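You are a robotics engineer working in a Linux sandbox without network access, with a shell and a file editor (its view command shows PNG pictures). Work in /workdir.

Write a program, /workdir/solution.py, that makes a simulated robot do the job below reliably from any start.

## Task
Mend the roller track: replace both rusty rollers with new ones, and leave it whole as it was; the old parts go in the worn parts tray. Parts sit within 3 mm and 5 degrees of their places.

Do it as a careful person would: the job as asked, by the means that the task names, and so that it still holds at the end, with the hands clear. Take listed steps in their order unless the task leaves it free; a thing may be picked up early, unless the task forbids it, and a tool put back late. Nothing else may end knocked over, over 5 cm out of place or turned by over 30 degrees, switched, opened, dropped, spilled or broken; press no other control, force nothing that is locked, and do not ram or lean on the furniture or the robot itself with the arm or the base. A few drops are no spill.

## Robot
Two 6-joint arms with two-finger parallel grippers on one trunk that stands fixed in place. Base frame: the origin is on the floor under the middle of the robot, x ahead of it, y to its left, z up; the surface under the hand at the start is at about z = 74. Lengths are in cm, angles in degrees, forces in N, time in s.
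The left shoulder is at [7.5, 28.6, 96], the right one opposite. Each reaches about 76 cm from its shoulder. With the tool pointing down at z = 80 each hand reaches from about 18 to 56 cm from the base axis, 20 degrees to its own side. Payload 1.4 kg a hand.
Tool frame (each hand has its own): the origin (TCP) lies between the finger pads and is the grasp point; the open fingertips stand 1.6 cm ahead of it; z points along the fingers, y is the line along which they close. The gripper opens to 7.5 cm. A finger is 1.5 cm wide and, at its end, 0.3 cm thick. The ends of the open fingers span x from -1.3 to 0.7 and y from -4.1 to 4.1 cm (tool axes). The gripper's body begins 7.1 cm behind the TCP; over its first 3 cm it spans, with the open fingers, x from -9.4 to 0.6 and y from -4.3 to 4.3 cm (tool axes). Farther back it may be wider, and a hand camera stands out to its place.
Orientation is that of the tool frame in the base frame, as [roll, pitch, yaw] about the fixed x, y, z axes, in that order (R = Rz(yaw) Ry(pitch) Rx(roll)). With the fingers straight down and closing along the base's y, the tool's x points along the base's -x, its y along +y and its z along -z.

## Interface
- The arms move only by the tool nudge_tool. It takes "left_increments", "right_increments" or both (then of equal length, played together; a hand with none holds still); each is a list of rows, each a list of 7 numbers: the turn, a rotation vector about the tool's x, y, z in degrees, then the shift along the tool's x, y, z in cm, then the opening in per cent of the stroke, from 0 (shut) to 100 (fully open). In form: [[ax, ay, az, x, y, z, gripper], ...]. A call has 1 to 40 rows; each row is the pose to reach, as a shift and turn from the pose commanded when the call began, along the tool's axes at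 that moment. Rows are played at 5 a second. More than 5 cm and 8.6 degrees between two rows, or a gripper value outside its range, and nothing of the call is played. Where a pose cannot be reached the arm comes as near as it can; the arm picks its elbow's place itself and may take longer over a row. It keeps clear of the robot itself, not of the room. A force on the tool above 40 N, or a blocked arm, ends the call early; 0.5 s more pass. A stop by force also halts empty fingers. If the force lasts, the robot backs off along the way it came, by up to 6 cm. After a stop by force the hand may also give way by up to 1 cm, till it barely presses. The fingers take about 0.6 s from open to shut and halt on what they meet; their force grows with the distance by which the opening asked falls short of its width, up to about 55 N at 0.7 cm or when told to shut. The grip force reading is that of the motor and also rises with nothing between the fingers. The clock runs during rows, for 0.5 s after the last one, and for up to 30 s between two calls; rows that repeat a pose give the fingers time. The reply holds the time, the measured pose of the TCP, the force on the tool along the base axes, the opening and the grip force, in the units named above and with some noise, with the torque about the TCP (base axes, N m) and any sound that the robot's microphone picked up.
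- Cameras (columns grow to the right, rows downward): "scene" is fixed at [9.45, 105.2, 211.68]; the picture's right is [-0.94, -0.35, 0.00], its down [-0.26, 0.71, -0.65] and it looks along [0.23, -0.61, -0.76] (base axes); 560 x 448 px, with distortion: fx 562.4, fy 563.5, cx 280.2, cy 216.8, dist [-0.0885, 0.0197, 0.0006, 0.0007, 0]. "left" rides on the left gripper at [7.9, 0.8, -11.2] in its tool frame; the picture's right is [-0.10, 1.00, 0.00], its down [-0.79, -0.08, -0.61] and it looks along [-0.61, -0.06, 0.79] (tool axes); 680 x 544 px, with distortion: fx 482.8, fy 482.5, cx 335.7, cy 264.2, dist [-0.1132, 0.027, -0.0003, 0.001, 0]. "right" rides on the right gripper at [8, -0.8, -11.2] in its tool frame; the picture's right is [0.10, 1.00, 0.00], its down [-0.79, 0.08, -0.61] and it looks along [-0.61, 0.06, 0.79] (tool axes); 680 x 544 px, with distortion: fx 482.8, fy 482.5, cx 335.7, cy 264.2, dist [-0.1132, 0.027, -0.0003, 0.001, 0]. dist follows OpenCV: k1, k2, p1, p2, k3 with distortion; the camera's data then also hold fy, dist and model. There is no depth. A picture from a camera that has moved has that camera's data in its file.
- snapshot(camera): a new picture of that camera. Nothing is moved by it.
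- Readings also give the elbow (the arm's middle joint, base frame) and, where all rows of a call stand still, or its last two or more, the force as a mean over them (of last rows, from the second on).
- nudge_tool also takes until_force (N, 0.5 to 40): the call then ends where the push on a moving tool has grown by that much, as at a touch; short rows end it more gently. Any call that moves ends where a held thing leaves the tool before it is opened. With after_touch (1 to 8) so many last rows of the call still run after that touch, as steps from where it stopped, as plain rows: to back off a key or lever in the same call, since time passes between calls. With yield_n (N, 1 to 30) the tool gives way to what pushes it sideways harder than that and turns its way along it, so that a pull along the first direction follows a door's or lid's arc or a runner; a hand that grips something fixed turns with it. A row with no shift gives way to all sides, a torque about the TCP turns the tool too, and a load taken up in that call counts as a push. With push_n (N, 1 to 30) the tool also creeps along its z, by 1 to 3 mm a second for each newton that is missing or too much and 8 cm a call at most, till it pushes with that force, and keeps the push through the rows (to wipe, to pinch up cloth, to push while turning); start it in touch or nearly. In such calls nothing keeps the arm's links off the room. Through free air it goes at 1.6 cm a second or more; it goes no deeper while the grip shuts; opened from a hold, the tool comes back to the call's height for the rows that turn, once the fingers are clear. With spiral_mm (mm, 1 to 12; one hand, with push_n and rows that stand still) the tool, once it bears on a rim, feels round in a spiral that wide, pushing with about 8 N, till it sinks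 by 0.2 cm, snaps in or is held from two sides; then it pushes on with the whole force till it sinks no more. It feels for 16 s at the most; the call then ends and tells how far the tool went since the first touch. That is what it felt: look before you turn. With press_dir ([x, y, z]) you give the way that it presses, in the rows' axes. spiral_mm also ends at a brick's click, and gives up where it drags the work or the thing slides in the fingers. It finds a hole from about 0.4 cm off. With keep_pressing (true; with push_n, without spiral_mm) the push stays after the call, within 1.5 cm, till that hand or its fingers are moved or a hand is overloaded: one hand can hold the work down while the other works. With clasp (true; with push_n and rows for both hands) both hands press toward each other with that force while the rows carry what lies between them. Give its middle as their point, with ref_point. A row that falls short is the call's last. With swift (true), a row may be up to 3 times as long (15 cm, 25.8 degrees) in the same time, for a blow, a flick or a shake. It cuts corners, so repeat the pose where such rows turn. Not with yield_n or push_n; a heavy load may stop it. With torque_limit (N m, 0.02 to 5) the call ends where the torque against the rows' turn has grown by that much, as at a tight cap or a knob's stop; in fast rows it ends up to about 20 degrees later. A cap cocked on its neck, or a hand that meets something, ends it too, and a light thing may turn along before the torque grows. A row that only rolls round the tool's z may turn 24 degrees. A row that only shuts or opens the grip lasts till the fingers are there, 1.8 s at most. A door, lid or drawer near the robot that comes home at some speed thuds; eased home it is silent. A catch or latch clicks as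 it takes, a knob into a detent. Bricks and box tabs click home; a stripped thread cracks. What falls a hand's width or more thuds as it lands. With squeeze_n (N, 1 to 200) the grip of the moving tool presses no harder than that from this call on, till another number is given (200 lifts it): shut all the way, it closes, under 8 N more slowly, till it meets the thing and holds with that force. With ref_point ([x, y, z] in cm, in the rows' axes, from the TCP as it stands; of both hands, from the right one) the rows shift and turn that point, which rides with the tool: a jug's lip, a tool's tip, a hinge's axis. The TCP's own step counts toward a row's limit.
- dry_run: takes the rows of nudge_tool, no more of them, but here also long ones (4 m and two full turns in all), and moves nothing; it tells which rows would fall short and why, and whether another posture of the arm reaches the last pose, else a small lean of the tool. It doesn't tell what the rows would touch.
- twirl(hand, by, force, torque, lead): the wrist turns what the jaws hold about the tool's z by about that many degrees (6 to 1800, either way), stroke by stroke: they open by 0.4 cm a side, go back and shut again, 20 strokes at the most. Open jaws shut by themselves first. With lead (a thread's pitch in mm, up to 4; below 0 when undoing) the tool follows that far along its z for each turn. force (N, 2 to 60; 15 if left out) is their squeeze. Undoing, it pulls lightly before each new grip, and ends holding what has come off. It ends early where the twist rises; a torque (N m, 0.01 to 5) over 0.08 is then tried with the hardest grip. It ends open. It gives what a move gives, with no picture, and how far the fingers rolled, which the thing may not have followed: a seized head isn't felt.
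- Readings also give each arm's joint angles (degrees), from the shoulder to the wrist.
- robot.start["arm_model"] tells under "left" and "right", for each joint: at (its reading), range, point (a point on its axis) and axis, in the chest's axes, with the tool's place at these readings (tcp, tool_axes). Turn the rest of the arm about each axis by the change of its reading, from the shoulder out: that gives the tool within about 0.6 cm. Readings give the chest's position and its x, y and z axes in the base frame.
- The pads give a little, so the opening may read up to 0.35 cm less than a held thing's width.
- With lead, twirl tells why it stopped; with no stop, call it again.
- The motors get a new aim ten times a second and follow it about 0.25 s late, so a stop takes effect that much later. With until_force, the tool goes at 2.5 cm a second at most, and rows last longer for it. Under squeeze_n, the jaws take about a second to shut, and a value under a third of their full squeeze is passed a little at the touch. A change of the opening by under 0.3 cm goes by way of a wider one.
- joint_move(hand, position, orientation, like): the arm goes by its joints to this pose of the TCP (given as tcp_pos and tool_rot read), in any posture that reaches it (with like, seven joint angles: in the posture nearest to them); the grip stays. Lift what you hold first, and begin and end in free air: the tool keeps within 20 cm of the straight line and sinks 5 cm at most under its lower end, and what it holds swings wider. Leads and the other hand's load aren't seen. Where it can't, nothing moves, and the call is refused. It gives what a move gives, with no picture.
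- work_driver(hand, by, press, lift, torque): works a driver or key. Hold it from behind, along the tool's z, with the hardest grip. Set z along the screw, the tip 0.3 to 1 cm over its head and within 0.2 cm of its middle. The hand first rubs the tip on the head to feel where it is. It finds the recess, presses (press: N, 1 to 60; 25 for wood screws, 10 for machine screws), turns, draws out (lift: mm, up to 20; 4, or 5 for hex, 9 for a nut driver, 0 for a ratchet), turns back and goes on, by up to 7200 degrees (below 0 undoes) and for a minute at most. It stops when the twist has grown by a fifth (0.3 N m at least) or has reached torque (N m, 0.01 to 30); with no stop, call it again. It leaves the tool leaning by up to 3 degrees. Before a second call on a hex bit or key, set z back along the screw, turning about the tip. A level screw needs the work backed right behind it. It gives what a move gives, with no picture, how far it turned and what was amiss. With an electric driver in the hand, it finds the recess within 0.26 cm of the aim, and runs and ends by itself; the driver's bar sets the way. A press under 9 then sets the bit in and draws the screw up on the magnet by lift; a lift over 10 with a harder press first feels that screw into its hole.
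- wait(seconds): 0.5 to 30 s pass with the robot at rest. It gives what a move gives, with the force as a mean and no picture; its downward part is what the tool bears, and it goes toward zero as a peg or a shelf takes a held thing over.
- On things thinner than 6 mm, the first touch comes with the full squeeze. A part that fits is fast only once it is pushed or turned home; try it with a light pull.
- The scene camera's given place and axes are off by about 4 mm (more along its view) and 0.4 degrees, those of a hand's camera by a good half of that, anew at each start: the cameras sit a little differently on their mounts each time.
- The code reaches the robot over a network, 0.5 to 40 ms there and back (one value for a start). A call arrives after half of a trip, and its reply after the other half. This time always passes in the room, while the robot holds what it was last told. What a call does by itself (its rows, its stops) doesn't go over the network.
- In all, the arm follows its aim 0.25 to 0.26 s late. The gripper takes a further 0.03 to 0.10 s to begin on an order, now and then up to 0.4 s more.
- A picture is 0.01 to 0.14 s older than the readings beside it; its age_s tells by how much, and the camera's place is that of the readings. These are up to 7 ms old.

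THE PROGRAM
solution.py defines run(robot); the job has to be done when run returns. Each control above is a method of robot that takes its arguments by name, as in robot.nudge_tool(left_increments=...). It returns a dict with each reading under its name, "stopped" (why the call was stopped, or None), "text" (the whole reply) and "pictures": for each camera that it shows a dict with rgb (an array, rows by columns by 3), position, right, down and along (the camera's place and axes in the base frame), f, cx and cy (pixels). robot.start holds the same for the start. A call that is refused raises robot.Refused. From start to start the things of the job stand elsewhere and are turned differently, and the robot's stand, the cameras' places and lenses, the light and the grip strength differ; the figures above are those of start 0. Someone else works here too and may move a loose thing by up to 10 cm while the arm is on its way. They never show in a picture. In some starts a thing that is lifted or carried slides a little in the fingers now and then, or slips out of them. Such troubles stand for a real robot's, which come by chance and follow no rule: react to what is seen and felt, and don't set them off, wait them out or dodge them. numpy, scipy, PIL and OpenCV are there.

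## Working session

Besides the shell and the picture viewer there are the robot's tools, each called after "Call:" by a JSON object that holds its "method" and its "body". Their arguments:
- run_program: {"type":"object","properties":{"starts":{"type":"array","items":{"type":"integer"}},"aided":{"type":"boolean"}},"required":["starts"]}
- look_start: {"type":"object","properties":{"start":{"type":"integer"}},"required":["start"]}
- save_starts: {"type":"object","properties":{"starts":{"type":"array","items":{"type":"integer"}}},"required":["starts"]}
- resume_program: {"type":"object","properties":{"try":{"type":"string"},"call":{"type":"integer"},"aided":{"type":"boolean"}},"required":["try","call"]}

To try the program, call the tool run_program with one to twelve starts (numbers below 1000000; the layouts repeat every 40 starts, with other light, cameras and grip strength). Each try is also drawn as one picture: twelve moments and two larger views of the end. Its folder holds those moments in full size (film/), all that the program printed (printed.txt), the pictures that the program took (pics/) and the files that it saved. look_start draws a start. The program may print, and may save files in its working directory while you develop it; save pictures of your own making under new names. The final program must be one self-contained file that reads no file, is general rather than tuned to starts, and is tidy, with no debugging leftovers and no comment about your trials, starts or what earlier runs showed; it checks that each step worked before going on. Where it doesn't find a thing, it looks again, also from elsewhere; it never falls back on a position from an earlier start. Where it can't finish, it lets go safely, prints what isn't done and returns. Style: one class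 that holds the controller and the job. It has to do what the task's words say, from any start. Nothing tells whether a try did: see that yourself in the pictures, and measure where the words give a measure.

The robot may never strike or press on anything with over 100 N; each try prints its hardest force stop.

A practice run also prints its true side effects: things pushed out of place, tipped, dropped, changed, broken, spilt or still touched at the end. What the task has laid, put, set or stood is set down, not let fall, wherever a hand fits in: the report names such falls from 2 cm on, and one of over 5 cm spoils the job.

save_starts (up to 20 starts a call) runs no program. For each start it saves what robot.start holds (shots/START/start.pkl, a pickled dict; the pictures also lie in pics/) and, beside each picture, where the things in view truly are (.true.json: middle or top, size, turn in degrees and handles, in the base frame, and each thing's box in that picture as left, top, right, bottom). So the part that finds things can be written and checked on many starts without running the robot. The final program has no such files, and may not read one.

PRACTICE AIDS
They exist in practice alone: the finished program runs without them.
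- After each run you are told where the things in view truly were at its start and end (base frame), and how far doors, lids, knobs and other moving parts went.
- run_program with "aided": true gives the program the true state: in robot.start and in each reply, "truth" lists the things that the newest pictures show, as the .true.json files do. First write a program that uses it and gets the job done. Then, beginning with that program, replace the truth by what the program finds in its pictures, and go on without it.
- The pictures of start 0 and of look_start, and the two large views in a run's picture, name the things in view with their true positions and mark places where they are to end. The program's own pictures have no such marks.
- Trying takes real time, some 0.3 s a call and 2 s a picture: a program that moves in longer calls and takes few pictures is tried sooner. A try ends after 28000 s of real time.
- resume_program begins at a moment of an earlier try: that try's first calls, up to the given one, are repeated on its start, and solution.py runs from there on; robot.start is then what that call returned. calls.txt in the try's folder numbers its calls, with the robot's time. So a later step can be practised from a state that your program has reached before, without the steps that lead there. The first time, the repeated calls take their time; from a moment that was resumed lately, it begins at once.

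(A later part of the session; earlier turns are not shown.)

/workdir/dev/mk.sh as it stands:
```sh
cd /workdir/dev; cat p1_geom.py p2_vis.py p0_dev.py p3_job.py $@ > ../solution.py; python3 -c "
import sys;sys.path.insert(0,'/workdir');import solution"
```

```bash
cd /workdir/dev; sed -n 431,860p p3_job.py
```

```text
    def free_spot(self, arm, part, grip, most=np.inf):
        """The handiest pose, if it costs no more than most, at which the hand can lay a part on clear bench.

        The rail is to lie near its seat, a roller where it cannot roll to the bench's edge and the right hand reaches it.
        """
        rail = part.paint == TEAL
        room = self.bench * ~within(GRID, self.track, (18.5, 11.9))
        if self.tray is not None:
            room *= ~within(GRID, self.tray, TRAY_HALF + 1.5)
        if self.loose_rail and not rail:
            room *= ~within(GRID, self.loose_rail.T, RAIL_HALF[:2] + 0.5)
        wish = self.track @ rail_pose() if rail else flat(34, 5, BENCH_Z, 0)
        detour = np.abs(apply(inverse(wish), GRID)) @ [0.6, 0.3, 0] + 0.3 * np.maximum(GRID[..., 1] - wish[1, 3], 0)
        for hand in (arm, arm if rail else self.right):
            detour[np.linalg.norm(GRID[..., :2] - hand.points[0, :2], axis=2) > (55 if rail else 62)] = np.inf
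        options = []
        for twist in range(-90, 90, 10):
            yaw = heading(wish[:3, 0]) + twist
            footprint, fingers, around = (share(room, stamp(yaw, half)) for half in (
                ((17.8, 1.9), (7, 3.2), (9, 4.5)) if rail else ((9.8, 3.0), (4.5, 5.4), (9, 7))))
            cost = np.where(footprint > 0.99, detour + 0.1 * abs(twist) + 150 * (1 - fingers) + 30 * (1 - around), np.inf)
            options += [(cost[i, j], yaw, *GRID[i, j]) for i, j in np.argwhere(cost < most)]
        tried = []
        for _, yaw, x, y, z in sorted(options):
            if len(tried) < 150 and (not tried or (np.abs(np.subtract(tried, (x, y, yaw))) @ [1, 1, 0.15]).min() > 3.5):
                tried.append((x, y, yaw))
                for T in (flat(x, y, z + (RAIL_HALF[2] if rail else RADIUS), yaw + half) for half in (0, 180)):
                    if self.room(arm, [shifted(T, up * Z) @ grip for up in (0, 10)]) > 4 and (
                            rail or arm is self.right or self.plan(self.right, make_part(part.paint, T), [])[0] > 3):
                        log('  spot', _, T[:3, 3], heading(T[:3, 0]), inverse(self.track)[:2] @ T[:, 3])  # DEV
                        return T
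        return None

    def find_spot(self, arm, part, grip):
        """Looks around the track till a good place to lay the part is known; at last any place will do."""
        self.map_bench()
        places = ((0, -16), (0, 16), (-22, -12), (22, -16)) if part.paint == TEAL else ((-22, -16), (-24, 0), (0, -18))
        for k, (x, y) in enumerate(places):
            T = self.free_spot(arm, part, grip, 14 + 4 * k)
            if T is not None:
                return T
            self.look_over(arm, apply(self.track, (x, y, 0)))
        T = self.free_spot(arm, part, grip)
        if T is None:
            raise Trouble('there is no room to lay a part down')
        return T

    def take_rail(self):
        part = make_part(TEAL, self.track @ rail_pose(), rail_pose())
        arm, (_, T, grip) = self.best_hand(part, [])
        self.find_spot(arm, part, grip)
        self.pick(arm, part, T, grip)
        self.loose_rail, part.seated = part, False
        self.lift(arm, 4)

    def best_hand(self, part, goals):
        """The right hand if it has room enough, else the one that has more, with its plan."""
        best = None
        for arm in (self.right, self.left):
            plan = self.plan(arm, part, goals)
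            if best is None or plan[0] > best[1][0]:
                best = arm, plan
            if plan[0] > 3:
                break
        return best

    def set_down(self, arm, T):
        """Lowers the held part to this pose and lets what is under it take its weight; returns its pose then."""
        self.carry(arm, T, pose(1.0 * Z), step=1.5, hold=0, touch=True)
        arm.lift = 0.0
        self.carry(arm, T, pose(-0.4 * Z), step=0.35, touch=True)
        return self.tool(arm) @ inverse(arm.load.grip)

    def lay_aside(self, arm):
        """Lays the held part on the bench, where a look from just above has shown it to be clear."""
        part, above = arm.load, None
        for _ in range(5):
            T = self.free_spot(arm, part, part.grip)
            T = self.find_spot(arm, part, part.grip) if T is None else T
            if above is not None and mismatch(above, T, 0.15) < 2.1:
                break
            self.travel(arm, shifted(T, 9 * Z) @ part.grip)
            view, above = self.look(arm), T
            self.see_load(arm, view)
            self.bench[from_above(view, np.isin(view.label, (WOOD, RED, RUST)), 2) > 0.5] = 0
        else:
            raise Trouble('there is no room to lay a part down')
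        log('LAY', inverse(self.track)[:3] @ T[:, 3], heading(T[:3, 0]) - heading(self.track[:3, 0]))  # DEV
        self.carry(arm, T, pose(7 * Z), hold=0, touch=True)
        part.T, part.aside, part.setbacks = self.set_down(arm, T), True, 0
        self.stray = self.stray if part.paint == TEAL else part
        self.release(arm, part.width + 1.4)

    def put_back(self, arm):
        """Lowers the held part over where it was taken from till something bears it, and lets go."""
        part = arm.load
        self.travel(arm, shifted(part.T, 8 * Z) @ part.grip)
        while self.tool(arm)[2, 3] - self.aimed(arm)[2, 3] < 0.9 and self.aimed(arm)[2, 3] > BENCH_Z + 1:
            self.move(arm, shifted(self.aimed(arm), -0.7 * Z), touch=True)
        self.release(arm, part.width + 1.4)

    def fetch_rail(self):
        part = self.loose_rail

        def spot(arm, view):
            return min(self.loose_parts(view, TEAL, not part.aside or self.troubles > 0), key=lambda T: apart(T[:3, 3], part.T[:3, 3]), default=None)

        part.T = facing(self.search('the rail', spot, part.T[:2, 3]), part.T[:3, 0])
        arm, (_, T, grip) = self.best_hand(part, [self.track @ shifted(part.home, up * Z) for up in (0, 6)])
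        self.pick(arm, part, T, grip)
        self.lift(arm, 4)

    def seat_rail(self, arm):
        """Lowers the rail onto its two pins and presses it till it snaps home."""
        part = arm.load
        seat = self.track @ part.home
        holes = np.outer([-PIN_X, PIN_X], X)

        def height():
            off = apply(inverse(seat) @ self.track @ self.carried(arm), holes) - holes
            log('  holes', off.ravel())  # DEV
            return off[:, 2].max()

        self.travel(arm, seat @ pose(5.5 * Z) @ part.grip)
        for x, y in ((0, 0), (0, 0), (0.15, 0), (-0.15, 0), (0, 0.15), (0, -0.15)):
            aim, self.heard = seat @ pose((x, y, 0)), ''
            self.see_both(arm)
            self.carry(arm, aim, pose(3.0 * Z), step=1.0)
            self.see_both(arm)
            height()  # DEV
            self.carry(arm, aim, pose(0.9 * Z), step=0.5, hold=0, touch=True)
            arm.lift = 0.0
            self.carry(arm, aim, pose(0.4 * Z), step=0.2, touch=True)
            if height() < 1.0:
                for press in (4, 8, 12, 16):
                    if 'snap' not in self.heard:
                        arm.lift = -press
                        self.carry(arm, seat, pose(0.2 * Z), pose(), step=0.2, touch=True)
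                        height()  # DEV
                if 'snap' in self.heard or self.sits(self.see_track(arm), TEAL, part.home):
                    break
            arm.lift = part.weight
            self.carry(arm, seat, pose(1.5 * Z), pose(4.5 * Z), step=0.8)
        else:
            raise Trouble('the rail does not go onto its pins')
        arm.lift, part.T = 0.0, seat
        self.carry(arm, seat, pose(), hold=0, touch=True)
        self.release(arm, part.width + 2.0)
        if not self.sits(self.see_track(arm), TEAL, part.home):
            raise Trouble('the rail does not sit on its pins')
        self.loose_rail = None

    # ---- the rollers

    def draw_out(self, arm, slot):
        """Raises the roller's near end over the bar and draws its far axle out from under the rail."""
        arm.lift = 0.8 * arm.load.weight
        self.carry(arm, self.track, slot_pose(slot, 9.05, 3.9, 6), slot_pose(slot, 8.95, 4.0, 13), step=0.45, hold=1,
                   touch=True)
        self.back_out(arm, slot)

    def back_out(self, arm, slot):
        arm.lift = arm.load.weight
        self.carry(arm, self.track, slot_pose(slot, 6.8, 4.1, 13), step=0.45, hold=1, touch=True)
        if apply(self.carried(arm), -AXLE * X)[1] > BAR_IN - 0.2:
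            raise Trouble('the roller does not come free')
        self.carry(arm, self.track, slot_pose(slot, 6.8, 8, 13), step=1.2)

    def take_roller(self, slot):
        part = make_part(self.slots[slot], self.track @ slot_pose(slot), slot_pose(slot))
        _, T, grip = self.plan(self.right, part, self.slot_goals(slot) + [self.tray_goal(self.lane)])
        self.pick(self.right, part, T, grip)
        self.slots[slot], part.slot, part.seated = None, slot, False
        self.draw_out(self.right, slot)

    def fetch_spare(self):
        poses = []

        def spot(arm, view):
            poses[:] = sorted(self.loose_parts(view, STEEL, self.troubles > 0), key=lambda T: apart(T[:3, 3], self.spares_near))
            return poses[0] if poses else None

        self.take_loose(STEEL, self.search('a new roller', spot, self.spares_near), True)
        self.spares_near = poses[:2][-1][:2, 3]

    def fetch_stray(self):
        """Picks up again the roller that was laid aside or lost; one that is nowhere to be seen is given up."""
        stray = self.stray

        def spot(arm, view):
            poses = [T for T in self.loose_parts(view, stray.paint, not stray.aside) if not self.in_tray(T)]
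            return min(poses, key=lambda T: apart(T[:3, 3], stray.T[:3, 3]), default=None)

        try:
            stray.T = self.search('a stray roller', spot, stray.T[:2, 3])
        except NotFound:
            self.stray = None
            raise
        x, y, z = max(apply(inverse(self.track) @ stray.T, [-AXLE * X, AXLE * X]), key=lambda tip: tip[1])
        slot = round(x / SPACING) + 2
        if slot in range(5) and self.slots[slot] is None and abs(y - AXLE) < 1.3 and abs(z - AXLE_Z) < 0.9:
            self.slots[slot], self.stray = stray.paint, None
            self.take_roller(slot)
        else:
            self.take_loose(stray.paint, stray.T, not stray.aside)

    def take_loose(self, paint, T, hand_over):
        """Picks a roller up; with hand_over, by a hand that only passes it on if none can bring it to its goal."""
        part = make_part(paint, T)
        part.slot = max(k for k in range(5) if self.slots[k] is None) if paint == STEEL else None
        goals = self.slot_goals(part.slot) if paint == STEEL else [self.tray_goal(self.lane)]
        arm, (room, T, grip) = self.best_hand(part, goals)
        log('option', part.slot, arm.name, room)  # DEV
        if room < 3 and hand_over:
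            arm, (room, T, grip) = self.best_hand(part, [])
            part.setbacks = 2
            self.find_spot(arm, part, grip)
        self.pick(arm, part, T, grip)
        self.stray = None
        self.lift(arm, 3)

    def insert(self, arm):
        """Feels the far axle into its slot under the rail, swaying it from side to side, and lowers the near end."""
        part, slot = arm.load, arm.load.slot

        def tips():
            off = apply(self.see_both(arm), [-AXLE * X, AXLE * X]) - [(slot - 2) * SPACING, 0, 0]
            log('  tips', off.ravel())  # DEV
            return off

        self.travel(arm, self.track @ slot_pose(slot, 6.8, 9.5, 13) @ part.grip)
        for z in (4.2, 4.35, 4.05, 4.5, 4.2):
            self.see_both(arm)
            self.carry(arm, self.track, slot_pose(slot, 6.5, z + 0.5, 13), step=1.0)
            tips()
            sway = [slot_pose(slot, 7.45 + k / 30, z, 13) @ flat(0, 0, 0, 2.4 * np.sin(k * np.pi / 4)) for k in range(33)]
            self.carry(arm, self.track, *sway, slot_pose(slot, 8.9, z, 13), step=0.4, touch=True)
            if tips()[0, 1] > 8.3:
                arm.lift = 0.0
                self.carry(arm, self.track, slot_pose(slot, 9.1, 3.95, 12), slot_pose(slot, 9.15, 3.9, 6),
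                           slot_pose(slot, 9.15), step=0.4, touch=True)
                if np.abs(tips()[:, 2] - AXLE_Z).max() < 0.45:
                    break
                self.draw_out(arm, slot)
            else:
                self.back_out(arm, slot)
        else:
            raise Trouble('the roller does not go into its slot')
        part.T, self.stray = self.track @ slot_pose(slot), part
        self.release(arm, part.width + 1.8)
        if not self.sits(self.see_track(arm), part.paint, slot_pose(slot)):
            raise Trouble('the roller does not sit in its slot')
        self.slots[slot], self.stray = part.paint, None

    def in_tray(self, T):
        ends = apply(T, [-BODY * X, BODY * X])
        return within(ends, self.tray, TRAY_HALF).all() and ends[:, 2].max() < BENCH_Z + TRAY_RIM + 0.5

    def tray_goal(self, lane):
        return self.tray @ pose((0, lane, TRAY_FLOOR + RADIUS))

    def spot_tray(self, arm, view):
        T = tray_pose(view, self.tray)
        if T is not None:
            self.tray, arm.view = facing(T, arm.points[0] - T[:3, 3]), view
        return T

    def find_tray(self):
        """A picture of the whole tray from above."""
        self.search('the tray', self.spot_tray, (42, -40) if self.tray is None else self.tray[:2, 3], self.right)
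        return self.right.view

    def check_tray(self):
        """Counts the rollers in the tray by the rust that it shows, and notes the middle of its widest free strip."""
        view = self.find_tray()
        rust = (from_above(view, view.label == RUST, 3.0) > 0.5) & within(GRID, self.tray, TRAY_HALF - 0.5)
        self.discarded, self.lane = round(rust.sum() * CELL ** 2 / (4 * RADIUS * BODY)), 3.8
        log('rust in tray', rust.sum() * CELL ** 2, self.discarded)  # DEV
        if self.discarded + self.slots.count(RUST) < len(self.worn):
            self.stray = self.stray or make_part(RUST, self.tray)
        elif self.stray and self.stray.paint == RUST:
            self.stray = None
        if self.discarded:
            low, high = np.percentile(apply(inverse(self.tray), GRID[rust])[:, 1], [3, 97])
            self.lane = np.clip((high + TRAY_HALF[1] if low + high < 0 else low - TRAY_HALF[1]) / 2, -5, 5)

    def hover_over_tray(self, arm, lane):
        """Brings the held roller over its lane, and tells whether the tray is still there."""
        self.travel(arm, shifted(self.tray_goal(lane), 7.5 * Z) @ arm.load.grip)
        view = self.look(arm)
        self.see_load(arm, view)
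        seen = tray_pose(view, self.tray)
        if seen is None or not within(seen[:3, 3], self.tray, (4.5, 2.6)):
            return False
        self.tray = self.tray @ pose(apply(inverse(self.tray), seen[:3, 3]) * Y)
        return True

    def discard(self, arm):
        part, lane = arm.load, self.lane
        if not self.hover_over_tray(arm, lane):
            self.find_tray()
            self.hover_over_tray(arm, lane)
        goal = self.tray_goal(lane)
        self.carry(arm, goal, pose(6 * Z), hold=0, touch=True)
        if self.set_down(arm, goal)[2, 3] > goal[2, 3] + 1.8:
            self.lift(arm, 7)
            self.lane = -lane
            raise Trouble('the roller met something in the tray')
        self.release(arm, part.width + 1.0)
        self.lane = None

    # ---- the job

    def survey(self):
        """Finds the track and its rusty rollers; the scene camera tells its heading better than a hand's does."""
        view = self.find_track(self.right)
        slots = slot_paints(view, self.track)
        if None in slots:
            raise Trouble('not all rollers of the track are in view')
        self.slots = slots
        seen, from_afar = self.track, self.overview()[1]
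        if from_afar is not None:
            self.track = flat(*seen[:3, 3], heading(from_afar[:3, 0]))
            self.anchor(self.right, view, seen)
            self.bench[:] = 0
            self.note_bench(view)
        self.worn = [slot for slot, paint in enumerate(slots) if paint == RUST]
        log('slots', self.slots)  # DEV

    def inspect(self):
        """The flaws that a last look at the track shows."""
        view = self.find_track(self.right)
        flaws = [f'roller {slot + 1} does not sit in its slot' for slot in range(5) if not self.sits(view, STEEL, slot_pose(slot))]
        return flaws + [f'the {name} rail does not sit on its pins' for name, side in (('near', NEAR), ('far', FAR))
                        if not self.sits(view, TEAL, rail_pose(side))]

    def next_step(self):
        """Does what the state of things calls for; False when nothing is left to do."""
        if self.slots is None:
            self.survey()
            return True
        arm = next((arm for arm in self.arms if arm.load), None)
        mended = self.slots == [STEEL] * 5
        lost = [hand for hand in ([arm] if arm else self.arms) if not hand.levelled]
        if lost:
            self.find_track(lost[0])
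        elif arm and (arm.load.setbacks > 1 or arm.load.paint == TEAL and not mended):
            self.lay_aside(arm)
        elif arm:
            {TEAL: self.seat_rail, RUST: self.discard, STEEL: self.insert}[arm.load.paint](arm)
        elif self.lane is None:
            self.check_tray()
        elif self.stray:
            self.fetch_stray()
        elif self.loose_rail and (mended or not self.loose_rail.aside):
            self.fetch_rail()
        elif not mended and not self.loose_rail:
            self.take_rail()
        elif RUST in self.slots:
            self.take_roller(self.slots.index(RUST))
        elif None in self.slots:
            self.fetch_spare()
        else:
            return False
        return True

    def recover(self):
        """Notes a part that has left the fingers, and brings empty hands up."""
        for arm in self.arms:
            part = arm.load
            if part and self.width(arm) < part.width - 0.8:
                part.T = self.tool(arm) @ inverse(part.grip)
                arm.load, arm.lift = None, 0.0
                self.stray = self.stray if part.paint == TEAL else part
                self.lane = None if part.paint == RUST else self.lane
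            elif part:
                part.setbacks += 1
            if not arm.load and self.tool(arm)[2, 3] < CROSSING_Z - 1:
                self.set_fingers(arm, min(7.5, self.width(arm) + 1.5))
                self.move(arm, shifted(self.aimed(arm), 6 * Z), step=1.5)

    def attempt(self, step, *args):
        """What the step returns, or the trouble that ended it."""
        try:
            return step(*args)
        except Trouble as trouble:
            print('Trouble:', trouble)
            log('TROUBLE', trouble)  # DEV
            self.troubles += 1
            if step != self.recover:
                self.attempt(self.recover)
            return trouble

    def undone(self):
        if self.slots is None:
            return ['the track was not made out']
        names = {RUST: 'still holds a rusty roller', None: 'is empty'}
        left = [f'slot {slot + 1} {names[paint]}' for slot, paint in enumerate(self.slots) if paint != STEEL]
        left += ['not every rusty roller is in the tray'] * (self.discarded < len(self.worn))
        return left + ['the near rail is off'] * (self.loose_rail is not None)

    def mend(self):
        while self.troubles < MOST_TROUBLES and self.attempt(self.next_step):
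            pass
        for arm in self.arms:
            for step in (self.lay_aside, self.put_back, self.put_back):
                if arm.load:
                    self.attempt(step, arm)
        flaws = self.undone() or self.attempt(self.inspect)
        for arm in self.arms:
            self.attempt(self.park, arm)
        if isinstance(flaws, Trouble):
            flaws = ['the last look at the track failed']
        print('Not done: ' + '; '.join(flaws) if flaws else 'The track is mended and the rusty rollers are in the tray.')
        print('END', self.reading['t'], len(shown), self.troubles)  # DEV


def run(robot):
    robot = Recorder(robot)  # DEV
    try:  # DEV
        mender = TrackMender(robot); robot.arm_fault(mender); mender.mend()  # DEV
    finally:  # DEV
        robot.save()  # DEV
    return  # DEV
    TrackMender(robot).mend()
```

```bash
cd /workdir/dev; cat vw.py; echo ----; cat sm.py; echo ----; cat t31.py; echo ----; cat t30.py; echo ----; cat x_dry.py; echo ---; cat mv.py; cat mont.py; cat t26.py; cat t25.py; ls /workdir/runs | tail -50
```

```text
import sys,glob,pickle,numpy as np
sys.path.insert(0,'/workdir')
import solution as S
def views(name,want=lambda c:True):
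    d=glob.glob('/workdir/runs/'+name)[0]
    st,calls=pickle.load(open(d+'/log.pkl','rb'))
    for k,c in enumerate(pickle.load(open(d+'/views.pkl','rb'))):
        c['n']=k+1
        if not want(c): continue
        v=S.make_view(calls[c['call']][2]['pictures'][c['arm']]);v.T=c['T']
        v.free,v.clear=(np.unpackbits(c[key]).reshape(v.label.shape) for key in('free','clear'))
        yield c,v
----
# compact summary of runs
import sys,glob,re
for d in sorted(sum([glob.glob('/workdir/runs/'+a+('' if 'start' in a else '*')) for a in sys.argv[1:]],[]),key=lambda d:(d.split('_')[0],int(d.split('start')[1]))):
    out=[]
    for l in open(d+'/dev.txt'):
        v=[float(x) for x in re.findall(r'-?\d+\.?\d*(?:e-?\d+)?',l)]
        if l.startswith('PICK'): out.append(' '+l.split()[1][0]+{1:'T',2:'R',7:'S'}[int(v[0])]+'%d'%-round(v[-1]))
        elif l.startswith('  tips'): out.append('' if v[1]<7.2 else 'x(%.1f)'%v[2] if v[1]<8.3 else '+' if v[5]>6 else '=')
        elif l.startswith('  holes'): out.append('' if max(v[2],v[5])>2.3 else 'x' if max(v[2],v[5])>1 else '.')
        elif l.startswith('HEARD'): out.append('['+l[6:].rsplit(' ',1)[0]+']')
        elif l.startswith('TROUBLE'): out.append(' !'+l[8:48].strip()+'! ')
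        elif l.startswith('STOPPED') and 'injected' not in l: out.append(' '+l.strip()[:150])
        elif l.startswith('FAULT'): out.append('<'+l.split()[1]+'>')
        elif l.startswith('DROP'): out.append(' DROP%s'%[round(a,1) for a in v])
        elif l.startswith('search') and 'None' in l: out.append('?')
        elif l.startswith('LAY'): out.append('(lay %.0f,%.0f)'%tuple(v[:2]))
    print(d.split('/')[-1],''.join(out)[:700])
----
import pickle,sys,numpy as np
sys.path.insert(0,'/workdir')
import solution as S
from scipy.optimize import least_squares
L=pickle.load(open('/workdir/tmp/body.pkl','rb'))
B=np.array([P[k] for P,k,b,op in L if b]);Bo=np.array([op for P,k,b,op in L if b])
F=np.array([P[j] for P,k,b,op in L for j in range(k-1,max(k-8,-1),-3)]);Fo=np.array([op for P,k,b,op in L for j in range(k-1,max(k-8,-1),-3)])
def parts(P,op,p):
    h=op/100*3.75;n=len(P);one=np.ones(n)
    pts=[]
    for x,y,z in[(0,h+.3,1.0),(0,h+1.2,-2.5),(0,h+2.3,-6),(p[0],p[1]*one,p[2]),(p[3],p[4]*one,p[5]),(p[6],p[7]*one,p[8]),(p[9],p[10]*one,p[11])]:
        for s in(-1,1): pts.append(np.c_[x*one,s*y,z*one,one])
    x,y,z=np.einsum('nij,knj->ink',P,np.array(pts))[:3]
    deck=np.hypot(np.maximum(x-p[12],0),z-p[13])-p[14]
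    sh=np.maximum(np.hypot(x-6,np.abs(y)-30)-p[15],z-p[16])
    return np.stack([deck,sh])
def cl(P,op,p): return parts(P,op,p).min((0,2))
p0=np.array([10,1,-10,-4,3,-4,-9.4,3,-7.1,-3,3,-14,17,85.,3,8,100])
def res(p): return np.r_[2*np.maximum(cl(B,Bo,p),0),np.minimum(cl(F,Fo,p),0),0.5*(p-p0)]
r=least_squares(res,p0,loss='soft_l1',f_scale=0.5);p=r.x
print(p.round(1))
cb,cf=cl(B,Bo,p),cl(F,Fo,p)
print('blocked',np.percentile(cb,[1,10,50,90,95,99]),'free',np.percentile(cf,[0.2,1,5,10,50]))
a=parts(B,Bo,p).transpose(1,0,2).reshape(len(B),-1).argmin(1);print(np.bincount(a//2,minlength=14).reshape(2,7))
for i in np.argsort(-cb)[:20:2]: print('B',cb[i].round(1),B[i,:3,3].round(0),round(S.heading(B[i,:3,0])%360),round(-np.degrees(np.arcsin(B[i,2,0]))),Bo[i])
for i in np.argsort(cf)[:12:2]: print('F',cf[i].round(1),F[i,:3,3].round(0),round(S.heading(F[i,:3,0])%360),round(-np.degrees(np.arcsin(F[i,2,0]))),Fo[i],parts(F[i:i+1],Fo[i:i+1],p).argmin()//2)
----
import json,re,glob,collections,sys,numpy as np,pickle
sys.path.insert(0,'/workdir')
import solution as S
D=sum([json.load(open(f)) for f in glob.glob('/workdir/runs/014*/dry.json')],[])
L=[];cnt=collections.Counter()
for end,way,yaw,lean,op,t in D:
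    m=re.search(r'\(row (\d+): ([^;]*);',t)
    why=re.sub(r'\d','#',m.group(2)) if m else t[:20];cnt[why]+=1
    k=int(m.group(1))-8 if m else 33
    if k<1: continue
    P=np.array([S.flat(*(np.array(end)+np.array(way)*d),yaw)@S.grip_pose(0,0,lean) for d in np.arange(33)[::-1]*0.65])
    L.append((P,k,'body' in why,op))
print(cnt);pickle.dump(L,open('/workdir/tmp/body.pkl','wb'))
def old(P,op):
    pts=np.array([[x,y,z,1] for x,z in((10,-10),(11.3,-12),(0.8,-6.4),(-9.4,-7.1)) for y in(-3,3)])
    x,y,z=np.einsum('nij,kj->ink',P,pts)[:3]
    deck=np.max([x-15.8,z-85.6,np.abs(y)-48],0);sh=np.maximum(np.hypot(x-6,np.abs(y)-30)-8,z-100)
    return np.minimum(deck,sh).min(1)
v=np.array([(old(P,op)[k],*P[k,:3,3],S.heading(P[k,:3,0])%360,-np.degrees(np.arcsin(P[k,2,0])),op) for P,k,b,op in L if b])
print(len(v),np.percentile(v[:,0],[1,10,25,50,75,90,99]))
print(v[np.argsort(-v[:,0])][:60:3].round(0))
----


def run(robot):
    import json
    m = TrackMender(Recorder(robot)); arm = m.right
    m.park(m.left)
    rng = np.random.default_rng(); out = []
    while len(out) < 450:
        end = np.array([rng.uniform(8, 20), rng.uniform(-55, 25), rng.choice([rng.uniform(75, 86), rng.uniform(84, 101)])])
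        way = unit(np.array([1, rng.normal(0, .5), abs(rng.normal(0, .3))]))
        yaw, lean, op = 180 + rng.uniform(-130, 130), rng.uniform(-20, 40), rng.choice([25, 55, 85, 100])
        P = [flat(*(end + way * d), yaw) @ grip_pose(0, 0, lean) for d in np.arange(33)[::-1] * 0.65]
        q, room = m.posture(arm, P[0])
        if room < 2 or m.posture(arm, P[18])[1] < -3: continue
        P = [forward(arm, a)[0] for a in np.linspace(arm.aim, q, 8)[1:]] + P
        steps = [inverse(arm.command) @ T for T in P]
        rows = [np.r_[angles(T[:3, :3]), T[:3, 3], op].tolist() for T in steps]
        try: t = robot.dry_run(right_increments=rows)['text']
        except robot.Refused as e: t = 'REFUSED ' + str(e)
        out.append((end.tolist(), way.tolist(), yaw, lean, int(op), t))
    json.dump(out, open('dry.json', 'w'))
---
import sys,glob
from mont import mont
d=glob.glob(f'/workdir/runs/{sys.argv[1]}*')[0]
mont([f'{d}/v{int(n):03d}.jpg' for n in sys.argv[4:]],int(sys.argv[2]),float(sys.argv[3]))
import sys,cv2,numpy as np,glob
def mont(files,cols=3,sc=1.0,out='/workdir/tmp/m.png'):
    ims=[]
    for f in files:
        im=cv2.imread(f) if isinstance(f,str) else f
        im=cv2.resize(im,(int(680*sc),int(544*sc)),interpolation=cv2.INTER_AREA)
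        if isinstance(f,str):cv2.putText(im,f.split('/')[-1][:-4],(4,16),0,.5,(0,255,255),1)
        ims.append(im)
    while len(ims)%cols:ims.append(ims[0]*0)
    cv2.imwrite(out,np.vstack([np.hstack(ims[i:i+cols]) for i in range(0,len(ims),cols)]))
if __name__=='__main__':
    d=sys.argv[1];cols=int(sys.argv[2]);sc=float(sys.argv[3])
    mont([glob.glob(f'/workdir/runs/{d}*/pics/{int(n):03d}_*.png')[0] for n in sys.argv[4:]],cols,sc)
import pickle,sys,numpy as np
sys.path.insert(0,'/workdir')
import solution as S
R=pickle.load(open('/workdir/tmp/err.pkl','rb'))
def pred(name,a,b,ea,side):
    J=a['J']
    if name=='outer': return ea
    if name=='dq': return b['J']@np.linalg.solve(J,ea)
    if name.startswith('reg'):
        s=float(name[3:]);N=np.diag([s,s,s,.001,.001,.001])**2;P=np.diag([1,1,1,9,9,9.])
        dq=P@J.T@np.linalg.solve(J@P@J.T+N,ea); return b['J']@dq+(ea-J@dq)
    dq=np.r_[0,0,0,np.linalg.solve(J[3:,3:],ea[3:])];r=ea-J@dq
    if name=='wrist rot': r[:3]=S.turn(J[3:,0],b['q'][0]-a['q'][0])@r[:3]
    return b['J']@dq+r
for lim in(25,50):
 for key in('mine','true'):
  for name in('outer','dq','wrist','wrist rot','reg.3','reg.7'):
    v=[]
    for d,rows in R.items():
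     for arm in('left','right'):
        rr=[r for r in rows if r['arm']==arm]
        for a in rr:
            for b in rr:
                if np.abs(a['q']-b['q'])[[0,5]].max()<lim: continue
                ea,eb=S.gap(a['read'],a[key]),S.gap(b['read'],b[key])
                e=eb-pred(name,a,b,ea,arm)
                v.append([np.linalg.norm(e[:2]),abs(e[2]),np.linalg.norm(e[3:5]),abs(e[5])])
    print(lim,key,name,len(v),'rms',np.sqrt((np.array(v)**2).mean(0)),'max',np.max(v,0))
import sys,glob,pickle,json,re,numpy as np
sys.path.insert(0,'/workdir')
import solution as S
from types import SimpleNamespace
from scipy.optimize import least_squares
def data(d):
    n=int(re.search(r'start(\d+)',d).group(1))%40
    tr=json.load(open(glob.glob(f'/workdir/shots/{n}/pics/*scene*.true.json')[0]))['things']
    f=[t for t in tr if t['name']=='track frame'][0]
    TT=S.flat(f['centre'][0],f['centre'][1],74,f['yaw'])
    st,calls=pickle.load(open(d+'/log.pkl','rb'))
    m=S.TrackMender.__new__(S.TrackMender);m.reading=dict(st);S.log=lambda *a:None
    arms={'left':m.make_arm('left',1),'right':m.make_arm('right',-1)}
    rows=[]
    for k,c in enumerate(pickle.load(open(d+'/views.pkl','rb'))):
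        if 'see_track' in c['by'] or ('look_over' in c['by'] and np.abs(c['T']-c['tool']@S.inverse(arms[c['arm']].mount)@arms[c['arm']].lens).max()>1e-6):
            if c['track'] is None: continue
            a=arms[c['arm']]
            j=c['call']
            while 'right_joint angles' not in calls[j][2]: j-=1
            q=np.array(calls[j][2][c['arm']+'_joint angles'])[a.joints]
            p=calls[c['call']][2]['pictures'][c['arm']]
            read=S.pose(p['position'],S.rotation([p[x] for x in('right','down','along')]))@S.inverse(a.lens)@a.mount
            true=S.facing(TT,c['track'][:3,0])@S.inverse(c['track'])@c['T']@S.inverse(a.lens)@a.mount
            rows.append(dict(n=k+1,arm=c['arm'],q=q,read=read,true=true,mine=c['T']@S.inverse(a.lens)@a.mount,load=c['load'] is not None,J=S.forward(a,q)[1]))
    return rows
if __name__=='__main__':
    R={d:data(d) for d in sorted(glob.glob('/workdir/runs/010*'))}
    pickle.dump(R,open('/workdir/tmp/err.pkl','wb'))
    for d in list(R)[:4]:
        print(d)
        for r in R[d][:14]:
            e=S.gap(r['read'],r['true'])
            print(r['n'],r['arm'][0],int(r['load']),r['q'].round(0),e.round(1),'tool',(r['read'][:3,:3].T@e[3:]).round(1),'dq',np.linalg.solve(r['J'],e).round(1))
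009_start11
009_start12
009_start13
009_start2
009_start4
009_start5
009_start6
009_start7
009_start8
009_start9
010_start14
010_start15
010_start16
010_start17
010_start18
010_start19
010_start20
010_start21
010_start22
010_start4
010_start6
010_start8
011_start18
012_start14
012_start16
012_start18
012_start23
012_start24
012_start25
012_start26
012_start27
012_start28
012_start29
012_start30
012_start6
013_start18
013_start25
013_start31
013_start32
013_start33
013_start34
013_start35
013_start36
013_start37
013_start38
013_start39
014_start0
014_start1
014_start2
014_start3
```

```bash
cd /workdir/dev; python3 sm.py 013
```

```text
013_start18 <T2> rT20 STOPPED 41.8 [22.11 -6.98 81.45] [ 3.76 -8.94  7.45] None row 4 (row 4: the arm would meet the robot's body; short by 0.7 cm and 0.0 degrees)[pop](lay 1,18) rR20 rR12 lS30(lay -22,5) lS20+= lS25+= rT8 DROP[4.6, 18.4, 7.8] !the right arm stopped: injected!  rT8.[snap].
013_start25 <R1> rT20[pop](lay -0,-16) rR30 DROP[-7.3, -1.6, 10.5] !the right arm stopped: injected!  rR30 rR30 lS30(lay -30,-17) rS35+= lS30+= rT20.[snap].
013_start31 <S2L> rT20[pop](lay -1,-16) rR35 rR30 lS30(lay -7,-23) rS30 DROP[5.7, -2.6, 8.5] !the right arm stopped: injected! ???? lS30(lay -11,-25) rS30x(4.7) !the roller does not come free! x(7.5)x(5.7) !the roller does not come free!  !there is no room to lay a part down!  !there is no room to lay a part down!  !there is no room to lay a part down!  !there is no room to lay a part down!  !there is no room to lay a part down!  !there is no room to lay a part down!  !there is no room to lay a part down!  !there is no room to lay a part down! 
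013_start32 <R1L> rT20[pop](lay 36,2) rR30 DROP[38.7, -14.0, 7.9] !the right arm stopped: injected!  rR30 lS30(lay 8,-19) rS25 STOPPED 192.6 [ 16.73 -28.02  93.45] [ 10.85 -25.14  19.45] None row 6 (row 6: the arm would meet the robot's body; short by 0.3 cm and 3.0 degrees) !the right arm stopped: out of reach!  STOPPED 193.7 [ 16.68 -27.98  93.42] [ 10.8  -25.16  19.42] None row 2 (row 2: the arm would meet the robot's body; short by 1.3 cm and 6.0 degrees) !the right arm stopped: out of reach!  STOPPED 194.7 [ 16.62 -27.89  93.43] [ 10.7  -25.2   19.43] None row 2 (row 2: the arm would meet the robot's body; short by 2.5 cm and 5.0 degrees) !the right arm stopped: out of reach!  rS30 !the part is not
013_start33 <R2> rT20[pop](lay 5,-16) rR30 rR30 DROP[6.4, -1.2, 9.8] !the right arm stopped: injected!  rR30 lS30(lay -31,-12) rS30+= lS35x(3.8) !the track is not where it was! + !the track is not where it was! ?(lay -29,-13) rS30+= rT20.[snap].
013_start34 <T2> rT20[pop](lay 0,-17) rR30 rR30 rS30+= lS35+= rT14 DROP[2.3, -16.1, 6.5] !the right arm stopped: injected!  rT20xxxxxx !the rail does not go onto its pins! xxxxxx !the rail does not go onto its pins! (lay 0,-17)??? rT20xxxxxx !the rail does not go onto its pins! xxxxxx !the rail does not go onto its pins! (lay 0,-17) rT14 !the part is not where it was! ?? rT20xxxxxx !the rail does not go onto its pins! xxxxxx !the rail does not go onto its pins! (lay -0,-17) rT20xxxxxx !the rail does not go onto its pins! xxxxxx !the rail does not go onto its pins! (lay -0,-17)
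013_start35 <S2> rT20[pop](lay 23,1) rR30 rR30 lS30+= lS30 DROP[-35.0, 8.1, 10.5] !the left arm stopped: injected!  lS30+= rT20..[snap].
013_start36 <R1L> rT20[pop](lay 37,-25) rR30 DROP[21.3, -31.0, 8.0] !the right arm stopped: injected!  rR35 lS30(lay 0,-20) rS35+= lS30+= rT20.[snap]. !the track is not where it was!  rT20[pop].[snap].
013_start37 <S1L> rT20[pop](lay 5,16) rR30 rR30 lS30 DROP[6.2, -1.2, 10.6] !the left arm stopped: injected! ??? lS30x(4.6) !the roller does not come free! x(6.5)x(5.8) !the roller does not come free! (lay -27,-15) rS35 !the part is not where it was!  lS30x(4.5) !the roller does not come free! ++ !the track is not where it was!  !there is no room to lay a part down!  !there is no room to lay a part down!  !there is no room to lay a part down!  !there is no room to lay a part down!  !there is no room to lay a part down! 
013_start38 <R2> rT20[pop](lay -0,16) rR12 rR12 DROP[6.4, -1.4, 10.3] !the right arm stopped: injected!  rR12 lS12+= STOPPED 221.9 [14.34 25.93 96.1 ] [-21.85 -18.03  22.1 ] None row 8 (row 8: the arm would meet the robot's body; short by 1.1 cm and 6.0 degrees) !the left arm stopped: out of reach! ? STOPPED 242.6 [13.76 36.2  96.33] [-32.09 -19.02  22.33] None row 5 (row 5: the arm would meet the robot's body; short by 0.4 cm and 0.0 degrees) !the left arm stopped: out of reach! ????????????? !a new roller was not found!  STOPPED 413.8 [14.28 25.88 96.05] [-21.8  -18.08  22.05] None row 8 (row 8: the arm would meet the robot's body; short by 0.9 cm and 5.0 degrees) !the left arm stopped: out of reach! 
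013_start39 <R1> rT20[pop](lay 0,-17) rR30 DROP[-7.5, -1.3, 8.8] !the right arm stopped: injected!  rR30 rR30 lS30(lay -24,-12) rS30+= lS35+= rT14.[snap].
```

```bash
cd /workdir/dev; sh mk.sh; ls /workdir/shots/38/pics; python3 - <<'E'
import json,glob
for n in range(40):
    tr=json.load(open(glob.glob(f'/workdir/shots/{n}/pics/*scene*.true.json')[0]))['things']
    if n==38:
        for t in tr: print({k:t[k] for k in t if k in('name','centre','yaw','size')})
    sp=[t for t in tr if 'new' in t['name'] or 'spare' in t['name']]
    print(n,[(t['name'][:10],[round(a,1) for a in t.get('centre',[0,0,0])[:2]],round(t.get('yaw',0))) for t in sp])
E
```

```text
000_left.json
000_left.png
000_left.true.json
000_right.json
000_right.png
000_right.true.json
000_scene.json
000_scene.png
000_scene.true.json
0 []
1 []
2 []
3 []
4 []
5 []
6 []
7 []
8 []
9 []
10 []
11 []
12 []
13 []
14 []
15 []
16 []
17 []
18 []
19 []
20 []
21 []
22 []
23 []
24 []
25 []
26 []
27 []
28 []
29 []
30 []
31 []
32 []
33 []
34 []
35 []
36 []
37 []
{'name': 'track frame', 'centre': [31.8, 2.4, 77.0], 'size': [34.0, 19.8, 6.0], 'yaw': -92.0}
{'name': 'track roller', 'centre': [32.3, 15.6, 77.8], 'size': [4.0, 18.2, 4.0], 'yaw': -92.0}
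{'name': 'track roller', 'centre': [20.1, 33.4, 76.8], 'size': [4.0, 18.2, 4.0], 'yaw': 0.0}
{'name': 'track roller', 'centre': [31.8, 2.4, 77.8], 'size': [4.0, 18.2, 4.0], 'yaw': -92.0}
{'name': 'track roller', 'centre': [26.7, 33.4, 76.8], 'size': [4.0, 18.2, 4.0], 'yaw': 0.0}
{'name': 'track roller', 'centre': [31.3, -10.8, 77.8], 'size': [4.0, 18.2, 4.0], 'yaw': -92.0}
{'name': 'guide rail', 'centre': [23.0, 2.8, 79.8], 'size': [34.0, 1.9, 2.4], 'yaw': -92.0}
{'name': 'guide rail', 'centre': [40.6, 2.1, 79.8], 'size': [34.0, 1.9, 2.4], 'yaw': -92.0}
{'name': 'rusty roller', 'centre': [32.1, 9.0, 77.8], 'size': [4.0, 18.2, 4.0], 'yaw': -92.0}
{'name': 'rusty roller', 'centre': [31.5, -4.2, 77.8], 'size': [4.0, 18.2, 4.0], 'yaw': -92.0}
{'name': 'worn parts tray', 'size': [16.4, 23.4], 'yaw': -96.0}
{'name': 'roller rest', 'centre': [30.1, 33.4, 75.6], 'size': [25.0, 19.0, 3.2], 'yaw': 0.0}
{'name': 'leaflet', 'centre': [60.3, -4.6, 87.3], 'size': [42.0, 19.3, 26.5], 'yaw': -93.0}
{'name': 'worn parts tray', 'centre': [32.3, -34.4, 76.0], 'size': [17.0, 24.0, 4.0], 'yaw': -96.0}
38 []
39 []
```

View /workdir/shots/38/pics/000_scene.png

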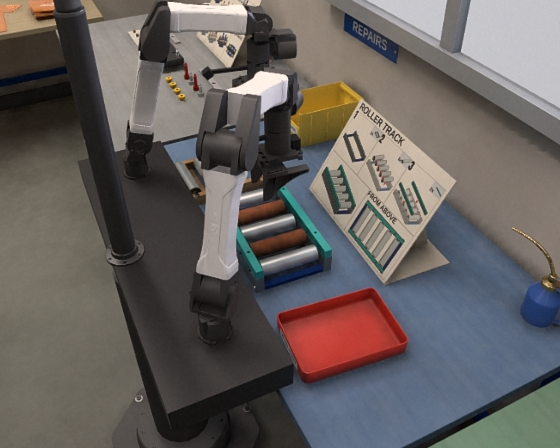

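```bash
cd /workdir/dev; python3 - <<'E'
import json,glob
out=[]
for n in range(40):
    tr=json.load(open(glob.glob(f'/workdir/shots/{n}/pics/*scene*.true.json')[0]))['things']
    sp=[t for t in tr if t['name']=='track roller' and t['centre'][2]<77.3]
    f=[t for t in tr if t['name']=='track frame'][0]
    ty=[t for t in tr if t['name']=='worn parts tray' and 'centre' in t]
    print(n,'track',f['centre'][:2],f['yaw'],'spares',[(t['centre'][:2],round(t['yaw'])) for t in sp],'tray',ty and (ty[0]['centre'][:2],ty[0]['yaw']))
E
```

```text
0 track [49.2, -9.3] -91.0 spares [([40.3, 25.2], -14), ([46.7, 23.6], -14)] tray ([45.9, -44.0], -99.0)
1 track [37.3, 2.5] -104.0 spares [([33.5, 39.3], 12), ([40.0, 40.7], 12)] tray ([37.8, -34.0], -82.0)
2 track [34.0, -6.5] -93.0 spares [([28.5, 23.4], 22), ([34.6, 25.9], 22)] tray ([39.7, -40.0], -102.0)
3 track [50.5, -14.8] -95.0 spares [([46.0, 25.2], -14), ([52.4, 23.6], -14)] tray ([50.0, -47.6], -115.0)
4 track [44.2, -17.9] -107.0 spares [([25.4, 19.7], -8), ([32.0, 18.8], -8)] tray ([52.8, -50.1], -74.0)
5 track [41.8, -3.4] -77.0 spares [([31.9, 27.2], 12), ([38.4, 28.5], 12)] tray ([39.4, -34.9], -81.0)
6 track [36.0, -6.0] -74.0 spares [([34.3, 31.8], -7), ([40.9, 31.1], -7)] tray ([35.9, -40.9], -108.0)
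7 track [53.4, -11.1] -99.0 spares [([46.9, 24.6], 2), ([53.5, 24.8], 2)] tray ([51.7, -43.1], -92.0)
8 track [41.0, -3.3] -102.0 spares [([28.8, 30.0], 29), ([34.5, 33.2], 29)] tray ([37.3, -39.0], -83.0)
9 track [42.0, -4.4] -79.0 spares [([28.6, 28.1], 21), ([34.7, 30.4], 21)] tray ([41.5, -43.6], -104.0)
10 track [39.6, -0.6] -102.0 spares [([35.9, 33.4], 13), ([42.4, 34.9], 13)] tray ([44.9, -36.3], -63.0)
11 track [43.2, -12.9] -71.0 spares [([29.8, 18.3], 0), ([36.4, 18.3], 0)] tray ([36.4, -46.7], -108.0)
12 track [51.3, -1.7] -103.0 spares [([37.8, 32.2], 8), ([44.3, 33.1], 8)] tray ([45.2, -37.2], -89.0)
13 track [51.1, -9.5] -89.0 spares [([38.2, 31.3], -27), ([44.1, 28.3], -27)] tray ([47.1, -42.6], -92.0)
14 track [50.6, -3.5] -93.0 spares [([44.3, 37.1], -15), ([50.7, 35.4], -15)] tray ([49.0, -39.0], -99.0)
15 track [51.0, -18.6] -81.0 spares [([42.9, 18.9], 12), ([49.3, 20.3], 12)] tray ([51.7, -53.6], -101.0)
16 track [35.4, -12.5] -78.0 spares [([30.4, 19.9], 0), ([37.0, 19.8], 0)] tray ([31.1, -48.5], -90.0)
17 track [41.7, -4.0] -103.0 spares [([27.4, 30.6], 33), ([32.9, 34.2], 33)] tray ([41.9, -38.1], -121.0)
18 track [31.3, -5.2] -98.0 spares [([25.0, 30.8], -4), ([31.5, 30.3], -4)] tray ([32.4, -40.4], -84.0)
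19 track [50.1, -8.8] -79.0 spares [([38.1, 24.5], -7), ([44.7, 23.7], -7)] tray ([50.7, -39.3], -98.0)
20 track [40.7, -8.5] -102.0 spares [([40.2, 26.2], 17), ([46.5, 28.2], 17)] tray ([52.8, -40.9], -76.0)
21 track [48.2, -6.5] -114.0 spares [([36.9, 33.5], -11), ([43.4, 32.3], -11)] tray ([54.3, -40.7], -79.0)
22 track [51.3, -17.4] -76.0 spares [([44.1, 15.6], 29), ([49.9, 18.8], 29)] tray []
23 track [42.2, 0.6] -77.0 spares [([39.2, 40.7], -20), ([45.4, 38.5], -20)] tray ([54.8, -34.1], -90.0)
24 track [51.4, -5.3] -91.0 spares [([43.3, 30.9], -10), ([49.8, 29.7], -10)] tray ([45.3, -42.0], -94.0)
25 track [48.9, -6.9] -94.0 spares [([41.8, 22.5], 16), ([48.2, 24.2], 16)] tray ([46.6, -43.2], -118.0)
26 track [51.0, -5.4] -86.0 spares [([42.9, 25.0], 19), ([49.1, 27.2], 19)] tray ([53.0, -37.3], -83.0)
27 track [46.0, -13.0] -54.0 spares [([33.5, 20.1], -2), ([40.1, 19.8], -2)] tray ([48.1, -44.8], -85.0)
28 track [50.6, -8.7] -72.0 spares [([37.0, 23.1], -3), ([43.6, 22.8], -3)] tray ([47.5, -41.9], -75.0)
29 track [54.6, -13.5] -95.0 spares [([36.9, 21.1], 1), ([43.5, 21.3], 1)] tray ([50.0, -44.2], -80.0)
30 track [35.8, -10.7] -55.0 spares [([24.1, 20.5], 10), ([30.6, 21.7], 10)] tray ([37.6, -47.0], -119.0)
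31 track [51.2, -8.8] -117.0 spares [([39.1, 26.0], 0), ([45.7, 26.0], 0)] tray ([46.4, -44.8], -79.0)
32 track [38.3, -10.2] -74.0 spares [([31.1, 25.0], -10), ([37.6, 23.8], -10)] tray ([32.5, -48.5], -61.0)
33 track [51.3, -7.6] -82.0 spares [([41.3, 22.7], -1), ([47.9, 22.6], -1)] tray []
34 track [41.5, -17.8] -121.0 spares [([37.7, 18.0], -7), ([44.2, 17.2], -7)] tray ([45.2, -53.6], -96.0)
35 track [40.0, -0.8] -92.0 spares [([41.9, 35.3], -20), ([48.1, 33.1], -20)] tray ([44.8, -36.7], -80.0)
36 track [46.2, 6.1] -38.0 spares [([36.4, 38.5], 9), ([42.9, 39.6], 9)] tray ([41.7, -27.2], -59.0)
37 track [41.7, -3.5] -98.0 spares [([39.6, 30.9], 0), ([46.2, 30.9], 0)] tray ([43.6, -40.0], -119.0)
38 track [31.8, 2.4] -92.0 spares [([20.1, 33.4], 0), ([26.7, 33.4], 0)] tray ([32.3, -34.4], -96.0)
39 track [44.3, -16.6] -93.0 spares [([37.3, 24.9], 4), ([43.9, 25.3], 4)] tray ([36.8, -49.0], -98.0)
```

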